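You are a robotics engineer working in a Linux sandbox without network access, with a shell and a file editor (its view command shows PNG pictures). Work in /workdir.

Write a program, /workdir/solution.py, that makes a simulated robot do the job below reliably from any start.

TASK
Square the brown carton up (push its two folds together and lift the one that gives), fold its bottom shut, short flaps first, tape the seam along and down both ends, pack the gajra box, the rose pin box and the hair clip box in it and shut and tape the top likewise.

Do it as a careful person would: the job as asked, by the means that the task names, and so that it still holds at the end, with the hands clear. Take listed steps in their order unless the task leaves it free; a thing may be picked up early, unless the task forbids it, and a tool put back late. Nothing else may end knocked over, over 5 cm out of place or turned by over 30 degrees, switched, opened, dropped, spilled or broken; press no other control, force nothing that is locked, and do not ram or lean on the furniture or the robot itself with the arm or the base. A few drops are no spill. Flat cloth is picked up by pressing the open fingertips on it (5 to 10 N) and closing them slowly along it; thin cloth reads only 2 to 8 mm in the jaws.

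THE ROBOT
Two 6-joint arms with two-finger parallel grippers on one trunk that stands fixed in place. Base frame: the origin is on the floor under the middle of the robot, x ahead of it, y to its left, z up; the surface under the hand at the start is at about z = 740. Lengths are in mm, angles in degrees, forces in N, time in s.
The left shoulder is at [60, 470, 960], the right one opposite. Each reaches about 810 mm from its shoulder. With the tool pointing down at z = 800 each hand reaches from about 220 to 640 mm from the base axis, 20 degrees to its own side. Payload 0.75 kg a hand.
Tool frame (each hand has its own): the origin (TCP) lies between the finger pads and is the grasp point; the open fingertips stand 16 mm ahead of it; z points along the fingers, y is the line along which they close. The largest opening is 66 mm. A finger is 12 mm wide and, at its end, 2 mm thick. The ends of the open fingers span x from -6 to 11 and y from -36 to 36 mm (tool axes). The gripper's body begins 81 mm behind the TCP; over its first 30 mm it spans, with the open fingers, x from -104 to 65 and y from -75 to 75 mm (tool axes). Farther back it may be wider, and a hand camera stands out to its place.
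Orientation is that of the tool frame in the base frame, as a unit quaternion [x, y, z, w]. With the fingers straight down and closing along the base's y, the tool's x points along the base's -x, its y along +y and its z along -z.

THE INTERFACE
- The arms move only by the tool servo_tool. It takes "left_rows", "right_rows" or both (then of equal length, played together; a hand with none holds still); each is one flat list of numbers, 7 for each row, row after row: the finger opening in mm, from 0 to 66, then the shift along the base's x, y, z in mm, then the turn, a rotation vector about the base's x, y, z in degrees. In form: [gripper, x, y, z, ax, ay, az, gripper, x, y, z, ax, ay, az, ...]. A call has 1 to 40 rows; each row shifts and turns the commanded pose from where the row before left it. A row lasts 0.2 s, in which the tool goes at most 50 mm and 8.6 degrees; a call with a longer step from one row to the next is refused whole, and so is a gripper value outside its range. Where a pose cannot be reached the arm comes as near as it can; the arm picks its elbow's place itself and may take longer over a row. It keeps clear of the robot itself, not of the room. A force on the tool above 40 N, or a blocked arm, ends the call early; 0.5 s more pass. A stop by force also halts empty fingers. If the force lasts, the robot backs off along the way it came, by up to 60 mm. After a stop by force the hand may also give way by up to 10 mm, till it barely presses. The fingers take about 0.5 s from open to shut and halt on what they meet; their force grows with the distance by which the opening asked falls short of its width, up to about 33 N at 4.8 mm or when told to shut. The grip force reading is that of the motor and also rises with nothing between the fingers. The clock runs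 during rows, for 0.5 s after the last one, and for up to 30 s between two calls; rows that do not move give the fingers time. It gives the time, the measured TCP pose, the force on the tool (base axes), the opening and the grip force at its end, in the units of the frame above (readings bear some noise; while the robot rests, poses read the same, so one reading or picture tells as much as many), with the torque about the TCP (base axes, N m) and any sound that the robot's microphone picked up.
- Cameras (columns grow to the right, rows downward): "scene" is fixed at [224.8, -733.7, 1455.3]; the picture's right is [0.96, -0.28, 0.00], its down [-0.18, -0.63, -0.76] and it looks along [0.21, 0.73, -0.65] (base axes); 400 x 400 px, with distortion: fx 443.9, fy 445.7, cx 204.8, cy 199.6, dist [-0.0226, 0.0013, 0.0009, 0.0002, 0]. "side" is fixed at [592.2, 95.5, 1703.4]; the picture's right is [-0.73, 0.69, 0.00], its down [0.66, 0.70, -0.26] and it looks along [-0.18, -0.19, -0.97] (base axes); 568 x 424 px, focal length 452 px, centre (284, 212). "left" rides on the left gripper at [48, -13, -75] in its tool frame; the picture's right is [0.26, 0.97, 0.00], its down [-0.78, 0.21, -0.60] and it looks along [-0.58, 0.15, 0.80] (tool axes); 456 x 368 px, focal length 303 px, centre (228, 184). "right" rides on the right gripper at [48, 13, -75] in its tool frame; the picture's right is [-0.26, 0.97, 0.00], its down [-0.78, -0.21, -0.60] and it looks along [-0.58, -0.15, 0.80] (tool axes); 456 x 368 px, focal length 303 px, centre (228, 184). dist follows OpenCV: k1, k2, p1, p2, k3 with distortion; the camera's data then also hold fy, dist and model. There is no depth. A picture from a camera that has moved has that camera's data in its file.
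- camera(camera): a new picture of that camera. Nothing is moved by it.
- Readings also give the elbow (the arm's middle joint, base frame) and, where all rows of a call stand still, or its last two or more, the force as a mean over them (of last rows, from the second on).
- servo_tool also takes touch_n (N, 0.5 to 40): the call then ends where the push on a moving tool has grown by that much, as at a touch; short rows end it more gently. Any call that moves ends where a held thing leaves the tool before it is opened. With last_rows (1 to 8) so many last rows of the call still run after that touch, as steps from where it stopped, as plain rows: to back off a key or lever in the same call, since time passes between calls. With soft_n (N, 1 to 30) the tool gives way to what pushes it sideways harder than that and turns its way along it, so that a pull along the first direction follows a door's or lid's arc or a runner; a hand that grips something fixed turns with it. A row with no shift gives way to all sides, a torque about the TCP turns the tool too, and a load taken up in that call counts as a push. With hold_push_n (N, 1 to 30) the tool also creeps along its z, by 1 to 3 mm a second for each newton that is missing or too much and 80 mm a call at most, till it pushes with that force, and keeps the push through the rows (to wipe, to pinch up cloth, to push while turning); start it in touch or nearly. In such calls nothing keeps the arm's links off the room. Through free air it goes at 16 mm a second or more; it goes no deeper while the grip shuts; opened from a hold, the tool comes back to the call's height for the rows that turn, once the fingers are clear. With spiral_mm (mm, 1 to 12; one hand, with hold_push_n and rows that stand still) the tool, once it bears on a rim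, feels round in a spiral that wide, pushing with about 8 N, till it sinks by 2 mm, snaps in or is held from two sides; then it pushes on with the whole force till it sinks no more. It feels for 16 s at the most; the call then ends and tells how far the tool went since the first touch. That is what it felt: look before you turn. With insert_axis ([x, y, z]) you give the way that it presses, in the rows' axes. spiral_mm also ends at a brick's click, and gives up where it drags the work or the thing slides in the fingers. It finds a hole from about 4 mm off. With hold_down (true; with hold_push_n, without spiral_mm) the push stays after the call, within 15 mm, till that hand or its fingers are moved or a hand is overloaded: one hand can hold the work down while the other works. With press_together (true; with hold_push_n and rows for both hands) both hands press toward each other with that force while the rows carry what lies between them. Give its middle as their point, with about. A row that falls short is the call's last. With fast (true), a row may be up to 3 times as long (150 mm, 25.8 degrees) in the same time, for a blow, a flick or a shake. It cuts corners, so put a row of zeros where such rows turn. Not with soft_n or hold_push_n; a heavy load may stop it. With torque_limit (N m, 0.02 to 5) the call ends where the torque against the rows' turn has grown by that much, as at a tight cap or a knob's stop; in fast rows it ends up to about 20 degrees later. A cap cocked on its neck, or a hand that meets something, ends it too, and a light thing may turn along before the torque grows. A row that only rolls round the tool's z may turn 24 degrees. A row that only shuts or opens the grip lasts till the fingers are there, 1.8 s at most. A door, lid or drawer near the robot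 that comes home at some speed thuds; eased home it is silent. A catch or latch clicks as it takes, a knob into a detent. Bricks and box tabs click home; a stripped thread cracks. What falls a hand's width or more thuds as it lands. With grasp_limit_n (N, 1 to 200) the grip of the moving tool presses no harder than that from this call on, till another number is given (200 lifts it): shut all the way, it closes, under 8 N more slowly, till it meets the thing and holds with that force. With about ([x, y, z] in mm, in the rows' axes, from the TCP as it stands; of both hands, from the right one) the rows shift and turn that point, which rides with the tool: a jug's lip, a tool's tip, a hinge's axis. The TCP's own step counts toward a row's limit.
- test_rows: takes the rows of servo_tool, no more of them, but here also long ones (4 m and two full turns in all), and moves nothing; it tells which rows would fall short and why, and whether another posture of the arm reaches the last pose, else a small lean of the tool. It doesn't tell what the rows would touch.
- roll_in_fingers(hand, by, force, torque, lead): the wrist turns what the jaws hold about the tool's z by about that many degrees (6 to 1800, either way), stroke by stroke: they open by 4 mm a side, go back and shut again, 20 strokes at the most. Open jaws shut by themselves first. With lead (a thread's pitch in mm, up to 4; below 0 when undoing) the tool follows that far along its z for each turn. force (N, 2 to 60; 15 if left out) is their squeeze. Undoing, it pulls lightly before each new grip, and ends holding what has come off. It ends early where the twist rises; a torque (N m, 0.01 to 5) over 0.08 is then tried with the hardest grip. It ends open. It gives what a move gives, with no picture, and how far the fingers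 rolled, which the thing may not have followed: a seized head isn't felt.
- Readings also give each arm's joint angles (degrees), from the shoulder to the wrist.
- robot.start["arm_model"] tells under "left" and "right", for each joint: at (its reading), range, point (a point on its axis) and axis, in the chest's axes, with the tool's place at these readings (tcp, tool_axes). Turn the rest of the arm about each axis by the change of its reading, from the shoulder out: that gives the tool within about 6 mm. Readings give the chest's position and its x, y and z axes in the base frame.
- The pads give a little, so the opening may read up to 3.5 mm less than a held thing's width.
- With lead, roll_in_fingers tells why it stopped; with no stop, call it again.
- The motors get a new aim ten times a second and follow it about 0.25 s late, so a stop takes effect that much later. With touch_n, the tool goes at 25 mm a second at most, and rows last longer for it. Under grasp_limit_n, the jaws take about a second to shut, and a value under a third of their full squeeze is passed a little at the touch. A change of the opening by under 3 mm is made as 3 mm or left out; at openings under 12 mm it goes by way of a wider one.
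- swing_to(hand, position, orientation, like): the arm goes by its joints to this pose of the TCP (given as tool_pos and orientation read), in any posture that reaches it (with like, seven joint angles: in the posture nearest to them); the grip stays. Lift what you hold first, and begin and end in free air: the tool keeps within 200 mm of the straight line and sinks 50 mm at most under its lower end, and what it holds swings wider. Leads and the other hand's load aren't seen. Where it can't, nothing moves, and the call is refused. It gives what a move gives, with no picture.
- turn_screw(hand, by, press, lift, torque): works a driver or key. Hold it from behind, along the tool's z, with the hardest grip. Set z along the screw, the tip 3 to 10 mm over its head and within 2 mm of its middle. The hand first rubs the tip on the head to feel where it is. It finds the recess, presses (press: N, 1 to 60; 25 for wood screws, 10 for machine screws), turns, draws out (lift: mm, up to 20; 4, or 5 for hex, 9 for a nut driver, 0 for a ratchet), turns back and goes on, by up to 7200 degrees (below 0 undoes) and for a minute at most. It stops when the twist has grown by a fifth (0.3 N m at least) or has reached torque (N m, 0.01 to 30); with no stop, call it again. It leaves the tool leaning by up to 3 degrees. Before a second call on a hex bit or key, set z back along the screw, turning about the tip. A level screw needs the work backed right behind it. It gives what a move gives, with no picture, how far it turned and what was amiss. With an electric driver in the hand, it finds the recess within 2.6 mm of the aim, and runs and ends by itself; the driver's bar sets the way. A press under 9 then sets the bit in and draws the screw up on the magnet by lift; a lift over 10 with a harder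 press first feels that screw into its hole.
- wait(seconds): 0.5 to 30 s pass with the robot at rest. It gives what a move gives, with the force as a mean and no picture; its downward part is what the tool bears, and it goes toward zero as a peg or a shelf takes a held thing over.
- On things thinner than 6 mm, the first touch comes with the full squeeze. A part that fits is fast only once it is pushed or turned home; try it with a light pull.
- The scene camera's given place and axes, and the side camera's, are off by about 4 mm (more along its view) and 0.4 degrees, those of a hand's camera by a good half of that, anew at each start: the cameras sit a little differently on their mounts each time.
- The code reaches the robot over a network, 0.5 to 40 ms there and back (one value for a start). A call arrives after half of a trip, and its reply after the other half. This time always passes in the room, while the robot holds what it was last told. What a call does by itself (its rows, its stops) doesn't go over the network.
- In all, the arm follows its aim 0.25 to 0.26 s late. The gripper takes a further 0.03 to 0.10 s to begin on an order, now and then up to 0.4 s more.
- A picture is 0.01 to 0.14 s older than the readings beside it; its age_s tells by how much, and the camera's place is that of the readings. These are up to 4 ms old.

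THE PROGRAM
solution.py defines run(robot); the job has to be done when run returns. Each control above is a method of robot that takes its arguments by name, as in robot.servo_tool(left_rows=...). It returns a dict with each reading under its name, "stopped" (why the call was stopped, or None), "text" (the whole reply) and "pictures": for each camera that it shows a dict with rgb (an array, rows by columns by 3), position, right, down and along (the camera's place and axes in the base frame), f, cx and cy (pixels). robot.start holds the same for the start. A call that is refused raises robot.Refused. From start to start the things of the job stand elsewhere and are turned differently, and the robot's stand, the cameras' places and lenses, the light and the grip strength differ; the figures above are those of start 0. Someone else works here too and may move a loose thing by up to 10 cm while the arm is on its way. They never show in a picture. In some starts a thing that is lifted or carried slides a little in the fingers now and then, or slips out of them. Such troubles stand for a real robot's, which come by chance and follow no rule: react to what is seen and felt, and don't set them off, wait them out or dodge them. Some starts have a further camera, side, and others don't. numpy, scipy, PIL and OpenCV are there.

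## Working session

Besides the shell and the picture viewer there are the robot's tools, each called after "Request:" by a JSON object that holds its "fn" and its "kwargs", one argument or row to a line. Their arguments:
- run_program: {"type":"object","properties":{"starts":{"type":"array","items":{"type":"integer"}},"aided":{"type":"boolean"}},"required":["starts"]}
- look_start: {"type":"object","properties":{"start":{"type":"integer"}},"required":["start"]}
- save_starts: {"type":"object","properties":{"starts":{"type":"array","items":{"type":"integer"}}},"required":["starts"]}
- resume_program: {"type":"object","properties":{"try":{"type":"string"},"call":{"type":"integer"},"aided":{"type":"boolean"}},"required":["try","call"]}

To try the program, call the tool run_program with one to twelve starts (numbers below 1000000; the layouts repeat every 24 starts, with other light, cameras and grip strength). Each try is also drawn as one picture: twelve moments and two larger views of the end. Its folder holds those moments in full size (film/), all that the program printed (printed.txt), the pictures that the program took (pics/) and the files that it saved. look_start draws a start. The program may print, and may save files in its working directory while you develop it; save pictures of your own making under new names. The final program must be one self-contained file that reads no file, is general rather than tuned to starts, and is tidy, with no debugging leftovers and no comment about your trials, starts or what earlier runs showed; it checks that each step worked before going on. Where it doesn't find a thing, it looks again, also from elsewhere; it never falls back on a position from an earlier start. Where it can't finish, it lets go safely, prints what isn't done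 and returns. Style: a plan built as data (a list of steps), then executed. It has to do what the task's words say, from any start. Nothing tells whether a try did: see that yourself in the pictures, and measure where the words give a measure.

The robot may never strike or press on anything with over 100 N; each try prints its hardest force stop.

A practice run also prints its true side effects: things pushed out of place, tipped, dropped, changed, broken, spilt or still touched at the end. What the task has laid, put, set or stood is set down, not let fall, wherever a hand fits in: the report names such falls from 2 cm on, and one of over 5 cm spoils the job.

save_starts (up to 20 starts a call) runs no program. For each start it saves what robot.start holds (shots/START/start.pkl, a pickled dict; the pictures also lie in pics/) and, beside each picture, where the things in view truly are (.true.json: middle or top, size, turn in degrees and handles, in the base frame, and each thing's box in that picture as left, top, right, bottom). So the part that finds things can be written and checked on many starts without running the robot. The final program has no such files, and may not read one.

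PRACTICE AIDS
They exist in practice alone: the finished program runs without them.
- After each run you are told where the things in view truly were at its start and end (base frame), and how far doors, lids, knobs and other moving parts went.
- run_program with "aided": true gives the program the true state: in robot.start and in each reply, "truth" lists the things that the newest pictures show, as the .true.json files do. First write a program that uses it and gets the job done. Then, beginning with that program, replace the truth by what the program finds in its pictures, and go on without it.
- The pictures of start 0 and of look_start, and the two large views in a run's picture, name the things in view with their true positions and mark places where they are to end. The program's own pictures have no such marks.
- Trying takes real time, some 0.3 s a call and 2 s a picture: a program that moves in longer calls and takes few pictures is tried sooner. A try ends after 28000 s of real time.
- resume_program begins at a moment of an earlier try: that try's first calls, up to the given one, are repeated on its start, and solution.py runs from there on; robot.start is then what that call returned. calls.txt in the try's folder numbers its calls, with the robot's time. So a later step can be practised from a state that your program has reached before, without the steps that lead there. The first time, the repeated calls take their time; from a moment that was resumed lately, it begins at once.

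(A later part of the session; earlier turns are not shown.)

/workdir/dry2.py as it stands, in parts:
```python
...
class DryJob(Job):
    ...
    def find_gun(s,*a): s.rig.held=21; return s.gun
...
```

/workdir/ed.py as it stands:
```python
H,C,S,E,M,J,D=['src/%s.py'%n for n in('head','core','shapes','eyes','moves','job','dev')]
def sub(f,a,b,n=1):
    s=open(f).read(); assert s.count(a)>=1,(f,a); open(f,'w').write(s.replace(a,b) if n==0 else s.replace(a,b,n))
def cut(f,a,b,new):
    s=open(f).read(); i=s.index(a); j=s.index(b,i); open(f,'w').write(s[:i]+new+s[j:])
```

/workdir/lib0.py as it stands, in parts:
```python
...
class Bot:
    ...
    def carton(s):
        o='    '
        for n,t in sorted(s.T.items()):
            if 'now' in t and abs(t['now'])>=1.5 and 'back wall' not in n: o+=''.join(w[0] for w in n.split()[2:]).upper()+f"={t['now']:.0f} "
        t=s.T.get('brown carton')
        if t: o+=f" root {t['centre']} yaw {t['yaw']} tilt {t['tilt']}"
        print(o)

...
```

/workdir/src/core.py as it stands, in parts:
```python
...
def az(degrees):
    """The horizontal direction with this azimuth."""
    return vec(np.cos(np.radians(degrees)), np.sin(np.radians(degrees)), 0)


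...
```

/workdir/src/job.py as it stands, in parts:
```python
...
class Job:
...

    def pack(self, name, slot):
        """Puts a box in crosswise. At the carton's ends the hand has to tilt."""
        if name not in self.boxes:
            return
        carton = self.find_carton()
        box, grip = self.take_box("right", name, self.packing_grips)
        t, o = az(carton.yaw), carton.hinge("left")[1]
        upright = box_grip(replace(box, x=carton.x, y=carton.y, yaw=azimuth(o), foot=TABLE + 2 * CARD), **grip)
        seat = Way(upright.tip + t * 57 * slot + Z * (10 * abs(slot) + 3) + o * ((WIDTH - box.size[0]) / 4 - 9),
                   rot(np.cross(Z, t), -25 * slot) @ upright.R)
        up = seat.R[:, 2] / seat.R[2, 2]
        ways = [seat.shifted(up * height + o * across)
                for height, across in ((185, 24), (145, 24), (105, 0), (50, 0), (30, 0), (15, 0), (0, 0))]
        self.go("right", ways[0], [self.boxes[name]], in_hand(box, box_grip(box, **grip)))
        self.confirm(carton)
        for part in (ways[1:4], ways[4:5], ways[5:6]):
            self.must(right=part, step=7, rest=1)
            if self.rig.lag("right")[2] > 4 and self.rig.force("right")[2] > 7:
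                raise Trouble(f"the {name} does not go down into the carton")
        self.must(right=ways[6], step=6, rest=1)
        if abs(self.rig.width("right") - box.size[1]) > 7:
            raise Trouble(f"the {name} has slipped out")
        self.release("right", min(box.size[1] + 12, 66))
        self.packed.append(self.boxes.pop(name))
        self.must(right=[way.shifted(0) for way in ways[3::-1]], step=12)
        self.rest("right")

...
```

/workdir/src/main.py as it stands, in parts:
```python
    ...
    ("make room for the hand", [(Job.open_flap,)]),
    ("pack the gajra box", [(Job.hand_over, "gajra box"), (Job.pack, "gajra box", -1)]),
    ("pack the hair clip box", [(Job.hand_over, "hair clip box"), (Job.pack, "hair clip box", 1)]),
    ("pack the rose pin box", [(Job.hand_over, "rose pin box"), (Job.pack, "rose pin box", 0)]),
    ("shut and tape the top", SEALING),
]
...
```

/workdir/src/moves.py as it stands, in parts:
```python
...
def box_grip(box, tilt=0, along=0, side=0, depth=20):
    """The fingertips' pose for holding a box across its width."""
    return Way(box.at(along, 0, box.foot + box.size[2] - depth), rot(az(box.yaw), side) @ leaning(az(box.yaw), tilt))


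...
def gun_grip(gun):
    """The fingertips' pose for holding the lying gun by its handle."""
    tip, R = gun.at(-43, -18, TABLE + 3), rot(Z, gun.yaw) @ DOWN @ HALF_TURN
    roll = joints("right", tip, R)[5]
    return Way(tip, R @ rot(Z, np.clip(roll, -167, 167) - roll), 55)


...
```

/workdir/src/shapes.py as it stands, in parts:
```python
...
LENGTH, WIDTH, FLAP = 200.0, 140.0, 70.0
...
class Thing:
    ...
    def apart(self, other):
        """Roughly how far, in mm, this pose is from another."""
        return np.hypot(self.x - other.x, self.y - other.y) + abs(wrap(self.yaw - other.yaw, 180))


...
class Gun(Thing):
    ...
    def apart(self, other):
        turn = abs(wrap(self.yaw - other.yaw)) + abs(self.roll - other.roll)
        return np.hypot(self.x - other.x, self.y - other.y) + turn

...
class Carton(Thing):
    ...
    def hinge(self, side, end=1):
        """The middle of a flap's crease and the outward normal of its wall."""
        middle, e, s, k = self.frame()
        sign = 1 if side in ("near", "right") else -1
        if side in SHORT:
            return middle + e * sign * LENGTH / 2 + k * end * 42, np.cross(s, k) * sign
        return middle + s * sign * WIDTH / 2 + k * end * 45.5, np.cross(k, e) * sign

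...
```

View /workdir/m.png

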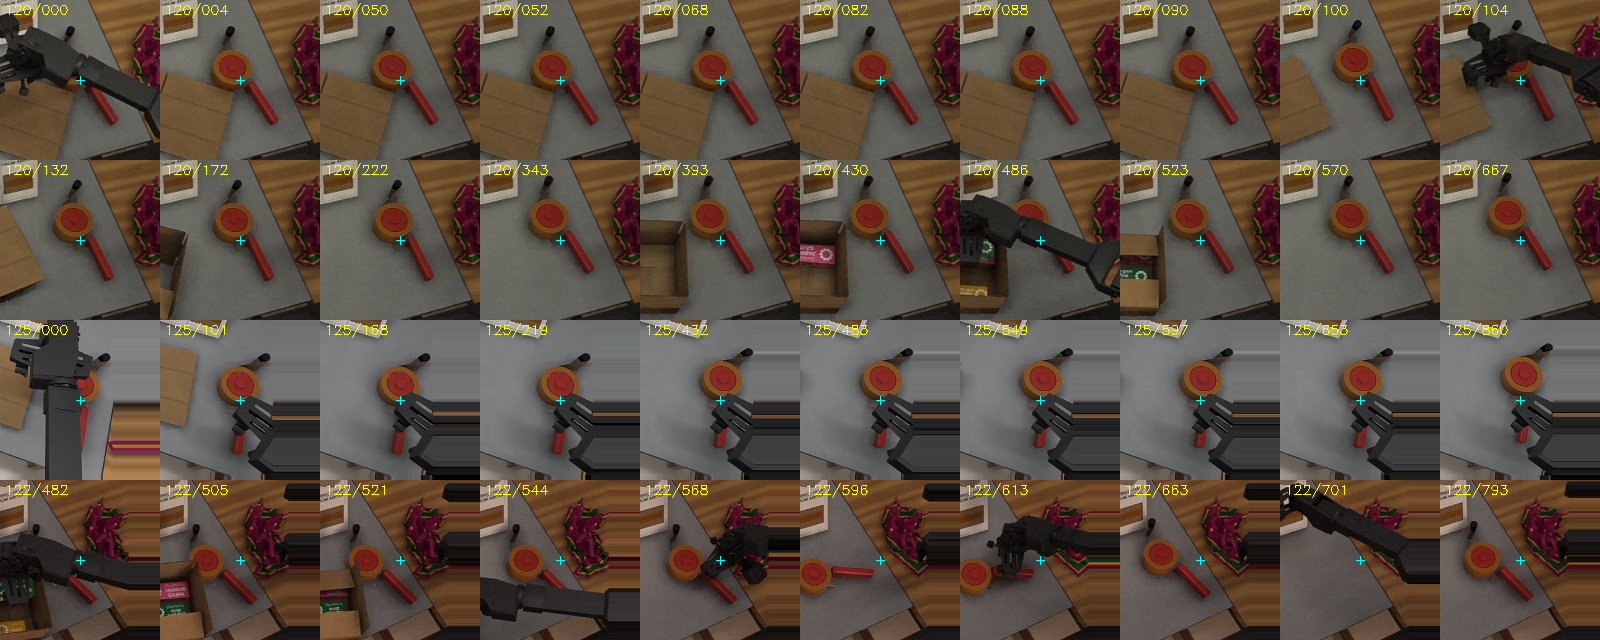

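Request:
{"fn": "save_starts", "kwargs": {
  "starts": [1001,2502,5003,9004,20005,44006,77777,100008,123456,250010,333333,400012,500013,654321,700015,800016,888888,900018,950019,999999]
}}

```text
shots/1001: start.pkl, pics/000_scene.true.json, pics/000_right.true.json, pics/000_left.true.json, pics/000_side.true.json
shots/2502: start.pkl, pics/000_scene.true.json, pics/000_right.true.json, pics/000_left.true.json, pics/000_side.true.json
shots/5003: start.pkl, pics/000_scene.true.json, pics/000_right.true.json, pics/000_left.true.json, pics/000_side.true.json
shots/9004: start.pkl, pics/000_scene.true.json, pics/000_right.true.json, pics/000_left.true.json, pics/000_side.true.json
shots/20005: start.pkl, pics/000_scene.true.json, pics/000_right.true.json, pics/000_left.true.json, pics/000_side.true.json
shots/44006: start.pkl, pics/000_scene.true.json, pics/000_right.true.json, pics/000_left.true.json, pics/000_side.true.json
shots/77777: start.pkl, pics/000_scene.true.json, pics/000_right.true.json, pics/000_left.true.json, pics/000_side.true.json
shots/100008: start.pkl, pics/000_scene.true.json, pics/000_right.true.json, pics/000_left.true.json, pics/000_side.true.json
shots/123456: start.pkl, pics/000_scene.true.json, pics/000_right.true.json, pics/000_left.true.json, pics/000_side.true.json
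shots/250010: start.pkl, pics/000_scene.true.json, pics/000_right.true.json, pics/000_left.true.json, pics/000_side.true.json
shots/333333: start.pkl, pics/000_scene.true.json, pics/000_right.true.json, pics/000_left.true.json, pics/000_side.true.json
shots/400012: start.pkl, pics/000_scene.true.json, pics/000_right.true.json, pics/000_left.true.json, pics/000_side.true.json
shots/500013: start.pkl, pics/000_scene.true.json, pics/000_right.true.json, pics/000_left.true.json, pics/000_side.true.json
shots/654321: start.pkl, pics/000_scene.true.json, pics/000_right.true.json, pics/000_left.true.json, pics/000_side.true.json
shots/700015: start.pkl, pics/000_scene.true.json, pics/000_right.true.json, pics/000_left.true.json, pics/000_side.true.json
shots/800016: start.pkl, pics/000_scene.true.json, pics/000_right.true.json, pics/000_left.true.json, pics/000_side.true.json
shots/888888: start.pkl, pics/000_scene.true.json, pics/000_right.true.json, pics/000_left.true.json, pics/000_side.true.json
shots/900018: start.pkl, pics/000_scene.true.json, pics/000_right.true.json, pics/000_left.true.json, pics/000_side.true.json
shots/950019: start.pkl, pics/000_scene.true.json, pics/000_right.true.json, pics/000_left.true.json, pics/000_side.true.json
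shots/999999: start.pkl, pics/000_scene.true.json, pics/000_right.true.json, pics/000_left.true.json, pics/000_side.true.json
```

```bash
cd /workdir && mkdir -p bak/s133 && cp src/*.py bak/s133/ && grep -n "noside" -A8 src/dev.py | cut -c1-200 | head -40; grep -n "\"side\"\|'side'\|self.fixed\|def views" src/eyes.py src/core.py src/job.py; cat b.py
```

```text
146:    if OPT.get('noside') and int(robot.start['left_tool_pos'][0]*10)%OPT['noside']==0: robot.start['pictures'].pop('side',0); print('Trying NOSIDE')
147-    spy=Spy(robot); job=Job(spy); first=OPT.get('first',0); t0=time.time()
148-    if 'state' in OPT:
149-        st,T=pickle.loads(zlib.decompress(OPT['state'])); old=unflat(st); TRUTH.update(T)
150-        for k in('rig','eyes'): getattr(job,k).__dict__.update(old.__dict__.pop(k).__dict__)
151-        job.__dict__.update(old.__dict__); upgrade(job)
152-    JOB.append(job); i=-1; LAST=OPT.get('last',first+OPT.get('n',99)-1)
153-    class Done(BaseException): pass
154-    class Cap(BaseException): pass
src/eyes.py:164:        self.fixed = [name for name in ("side", "scene") if name in rig.robot.start["pictures"]]
src/eyes.py:166:        self.mount = {name: np.zeros(6) for name in (*HANDS, *self.fixed)}
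src/eyes.py:199:    def views(self):
src/eyes.py:200:        return [self.view(camera) for camera in self.fixed]
src/eyes.py:270:                return found if handle > 0 or len(views) > len(self.fixed) else None
src/eyes.py:282:            views = [View(camera, self.rig.robot.start["pictures"][camera]) for camera in self.fixed]
src/eyes.py:293:                                + [(3, 3, 5, 0.3, 0.3, 0.3)] * len(self.fixed) + [(12, 12, 5, 1)] * len(things))
src/job.py:304:                self.held[hand] = (seen, {**grip, "side": 0})
#!/usr/bin/env python3
"""b.py [RUN[_startN] STEP] [k=v ...]: build the dev solution.py (resuming at a plan step)"""
import sys,pickle,glob
pos=[a for a in sys.argv[1:] if '=' not in a]; OPT={k:eval(v) for k,v in(a.split('=') for a in sys.argv[1:] if '=' in a)}
OPT['states']={}
for r,step in zip(pos[::2],pos[1::2]):
    pass; d=glob.glob(f'runs/{int(r.split("_")[0]):03d}_'+('start'+r.split('_')[1] if '_' in r else '*'))[0]
    i,t,n,st=[s for s in pickle.load(open(d+'/data.pkl','rb'))[0] if s[0]==int(step.split('.')[0])][int((step+'.0').split('.')[1])]
    calls=[l.split() for l in open(d+'/calls.txt') if l[0].isdigit()]; c=[int(l[0]) for l in calls if abs(float(l[1])-t)<.06 and l[3] in('servo_tool','swing_to')][-1]
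    OPT['states'][t]=dict(first=i+((i>=10)+(i>=26))*(int(r.split('_')[0])<108),state=st,call=c); print('try',d[5:],'call',c)
src=''.join(open(f'src/{f}.py').read() for f in('head','core','shapes','eyes','moves','job','main'))+f'\nOPT={OPT!r}\n'+open('src/dev.py').read()+(open(f"x{OPT['x']}.py").read() if 'x' in OPT else '')
open('solution.py','w').write(src); compile(src,'solution.py','exec')
```

```bash
cd /workdir && grep -n "find_gun(" src/job.py; grep -n "def apart" -A4 src/shapes.py; sed -n '286,358p' src/job.py; cat t43.py; grep -n "hair\|rose" src/*.py dry2.py | cut -c1-160
```

```text
134:    def find_gun(self, views=None):
136:        self.gun = self.find("tape gun", lambda views: self.eyes.find_gun(views, rolls, self.carton), views)
175:        self.find_gun(views)
734:            gun = self.find_gun()
743:        gun = self.find_gun()
963:            if self.find_gun().apart(self.gun_home) < tolerance:
61:    def apart(self, other):
62-        """Roughly how far, in mm, this pose is from another."""
63-        return np.hypot(self.x - other.x, self.y - other.y) + abs(wrap(self.yaw - other.yaw, 180))
64-
65-
--
92:    def apart(self, other):
93-        turn = abs(wrap(self.yaw - other.yaw)) + abs(self.roll - other.roll)
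94-        return np.hypot(self.x - other.x, self.y - other.y) + turn
95-
96-    def blocks(self):
    def take_box(self, hand, name, choices):
        """Grips and lifts a box. Returns it, turned as the grip takes it, and the grip."""
        for attempt in range(5):
            box = self.find_box(name) if attempt else self.boxes[name]
            found = choose(hand, choices(box), self.obstacles(box))
            if not found:
                self.pull_closer(box)
                continue
            turned, grip = found
            self.go(hand, box_grip(turned, **grip).shifted(Z * 45, 66))
            seen = self.eyes.close_look(hand, turned)
            if not seen:
                self.rest(hand)
                continue
            way = box_grip(seen, **grip)
            self.must(**{hand: [way.shifted(Z * 35), way]}, step=8, rest=1)
            self.rig.move(**{hand: way.shifted(0, 0)}, rest=7, options={"grasp_limit_n": 9})
            if abs(self.rig.width(hand) - box.size[1]) < 7:
                self.held[hand] = (seen, {**grip, "side": 0})
                self.must(**{hand: way.shifted(Z * 55)}, step=10)
                return self.held[hand]
            if abs(self.rig.width(hand) - box.size[2]) < 7:
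                self.boxes[name] = replace(box, size=box.size[[0, 2, 1]])
            self.must(**{hand: [way.shifted(0, 66)] * 3 + [way.shifted(Z * 55)]}, step=10)
            self.rest(hand)
        raise Trouble(f"the {name} could not be gripped")

    def put_box(self, hand, box, grip):
        way = box_grip(box, **grip)
        self.go(hand, way.shifted(Z * 50), [self.boxes[box.name]], in_hand(box, way))
        self.must(**{hand: way.shifted(-Z)}, step=8, rest=1)
        self.release(hand, 66)
        self.must(**{hand: way.shifted(Z * 55)}, step=12)
        self.boxes[box.name] = box

    def is_free(self, box, blocks, gap):
        rim = box.rim()
        return (rim[:, 0].min() > self.front + 4 and rim[:, 1].max() < self.edge - 4
                and all(block.distance(rim).min() > gap for block in blocks))

    def parking(self, box, grip):
        """A place for a box at the table's left edge, out of the way of the work."""
        others = self.obstacles(self.boxes[box.name])[2:]
        area, options = self.work_area(), []
        for x, inward, yaw in product(np.arange(30, 480, 10), (32, 40, 55, 70, 100, 130), range(0, 360, 30)):
            spot = replace(box, x=self.front + x, y=self.edge - inward, yaw=yaw)
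            if self.is_free(spot, area, 0) and self.is_free(spot, others, 7):
                way, cost = box_grip(spot, **grip), x / 20 + inward / 6 + 30 * (not self.is_free(spot, others, 14))
                options.append((cost, [way.shifted(Z * 50, 66), way.shifted(0, 66)], spot))
        return choose("left", options, self.obstacles(self.boxes[box.name]))

    def clear_table(self):
        """Moves the boxes that lie where the carton will be worked on, or out of reach."""
        if self.carton.is_open():
            return
        for _ in range(10):
            views = self.eyes.views()
            boxes = sorted((self.find_box(name, views) for name in BOXES), key=lambda box: box.x)
            in_the_way = [box for box in boxes
                          if min(block.distance(box.corners()).min() for block in self.work_area()) < -4]
            far = [box for box in boxes if not choose("left", self.grips(box), self.obstacles(*boxes))]
            if in_the_way:
                box, grip = self.take_box("left", in_the_way[0].name, self.grips)
                self.put_box("left", self.parking(box, grip) or box, grip)
                self.rest("left")
            elif far:
                self.pull_closer(far[0])
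            else:
                return
        raise Trouble("there is no room for the boxes")

    # ------------------------------------------------------------ squaring up

exec(open('off.py').read())
for d in sorted(glob.glob(f'runs/{sys.argv[1]}_*')):
    SN,SH=pickle.load(open(d+'/data.pkl','rb'))
    for i,t,n,st in SN:
        if i==26:
            j,T=pickle.loads(zlib.decompress(st)); job=unflat(j); TRUTH.clear(); TRUTH.update(T); c=true_carton(job.carton); o=[]
            for b in ('gajra box','rose pin box','hair clip box'):
                p=vec(*T[b]['centre'])-c.at(); o.append(f"{b[:4]} {p@az(c.yaw):.0f},{p@az(c.yaw+90):.0f},{p[2]-BOXES[b][2]/2:.0f} y{wrap(T[b]['yaw']-c.yaw-90,180):.0f} t{T[b].get('tilt',0):.0f}"+('' if n-T[b]['n']<6 else f" old{n-T[b]['n']}"))
            print(d[14:],' | '.join(o))
src/eyes.py:6:COLOURS = {"carton": (56, 15, 0.22), "gajra box": (-25, 17, 0.2), "hair clip box": (84, 13, 0.35),
src/eyes.py:7:           "rose pin box": (152, 30, 0.16), "red": (5, 13, 0.5), "tape": (56, 16, 0.5)}
src/main.py:16:    ("pack the hair clip box", [(Job.hand_over, "hair clip box"), (Job.pack, "hair clip box", 1)]),
src/main.py:17:    ("pack the rose pin box", [(Job.hand_over, "rose pin box"), (Job.pack, "rose pin box", 0)]),
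src/shapes.py:5:BOXES = {"gajra box": vec(125, 52, 36), "hair clip box": vec(85, 50, 34), "rose pin box": vec(105, 45, 30)}
```

```bash
cd /workdir && cat > e87.py <<'E'
from ed import *
sub(J,'''        gun = self.find_gun()
        way, self.gun_home = gun_grip(gun), self.gun_home or gun
''','''        was, gun = self.gun, self.find_gun()
        way, self.gun_home = gun_grip(gun), self.gun_home or (was if was.apart(gun) < 45 else gun)
''')
sub(J,'''    def pack(self, name, slot):
        """Puts a box in crosswise. At the carton's ends the hand has to tilt."""''','''    def pack(self, name, along):
        """Puts a box in crosswise, that far from the carton's middle. At the carton's ends the hand has to tilt."""''')
sub(J,'''        t, o = az(carton.yaw), carton.hinge("left")[1]
        upright = box_grip(replace(box, x=carton.x''','''        t, o, end = az(carton.yaw), carton.hinge("left")[1], round(3 * along / LENGTH)
        upright = box_grip(replace(box, x=carton.x''')
sub(J,'''t * 57 * slot + Z * (10 * abs(slot) + 3)''','''t * along + Z * (10 * abs(end) + 3)''')
sub(J,'''-25 * slot''','''-25 * end''')
sub('src/main.py','''(Job.pack, "gajra box", -1)]),
    ("pack the hair clip box", [(Job.hand_over, "hair clip box"), (Job.pack, "hair clip box", 1)]),
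    ("pack the rose pin box", [(Job.hand_over, "rose pin box"), (Job.pack, "rose pin box", 0)]),
''','''(Job.pack, "gajra box", -57)]),
    ("pack the rose pin box", [(Job.hand_over, "rose pin box"), (Job.pack, "rose pin box", 59)]),
    ("pack the hair clip box", [(Job.hand_over, "hair clip box"), (Job.pack, "hair clip box", 2)]),
''')
E
python3 e87.py; sed -n 1,10p src/shapes.py; grep -n "slot" src/*.py; ./b.py cap=6 cap1=3 noside=2 && (OMP_NUM_THREADS=1 timeout 500 ./dry2.py 0 7 2>&1 | tail -12 | cut -c1-200)
```

```text
# ---------------------------------------------------------------- the things

BOXES = {"gajra box": vec(125, 52, 36), "hair clip box": vec(85, 50, 34), "rose pin box": vec(105, 45, 30)}
CARD = 3.5
LENGTH, WIDTH, FLAP = 200.0, 140.0, 70.0
GUN_WEIGHT, ROLLER = Z * 3.3, 12.0
SIDES, SHORT = ("near", "right", "far", "left"), ("near", "far")
SIGNS = np.array([(1, 1), (1, -1), (-1, -1), (-1, 1)])
L7 (11s) 3 park, park | 18 348,-109
L0 (12s) 3 park, park, pull | 18 335,-109
```

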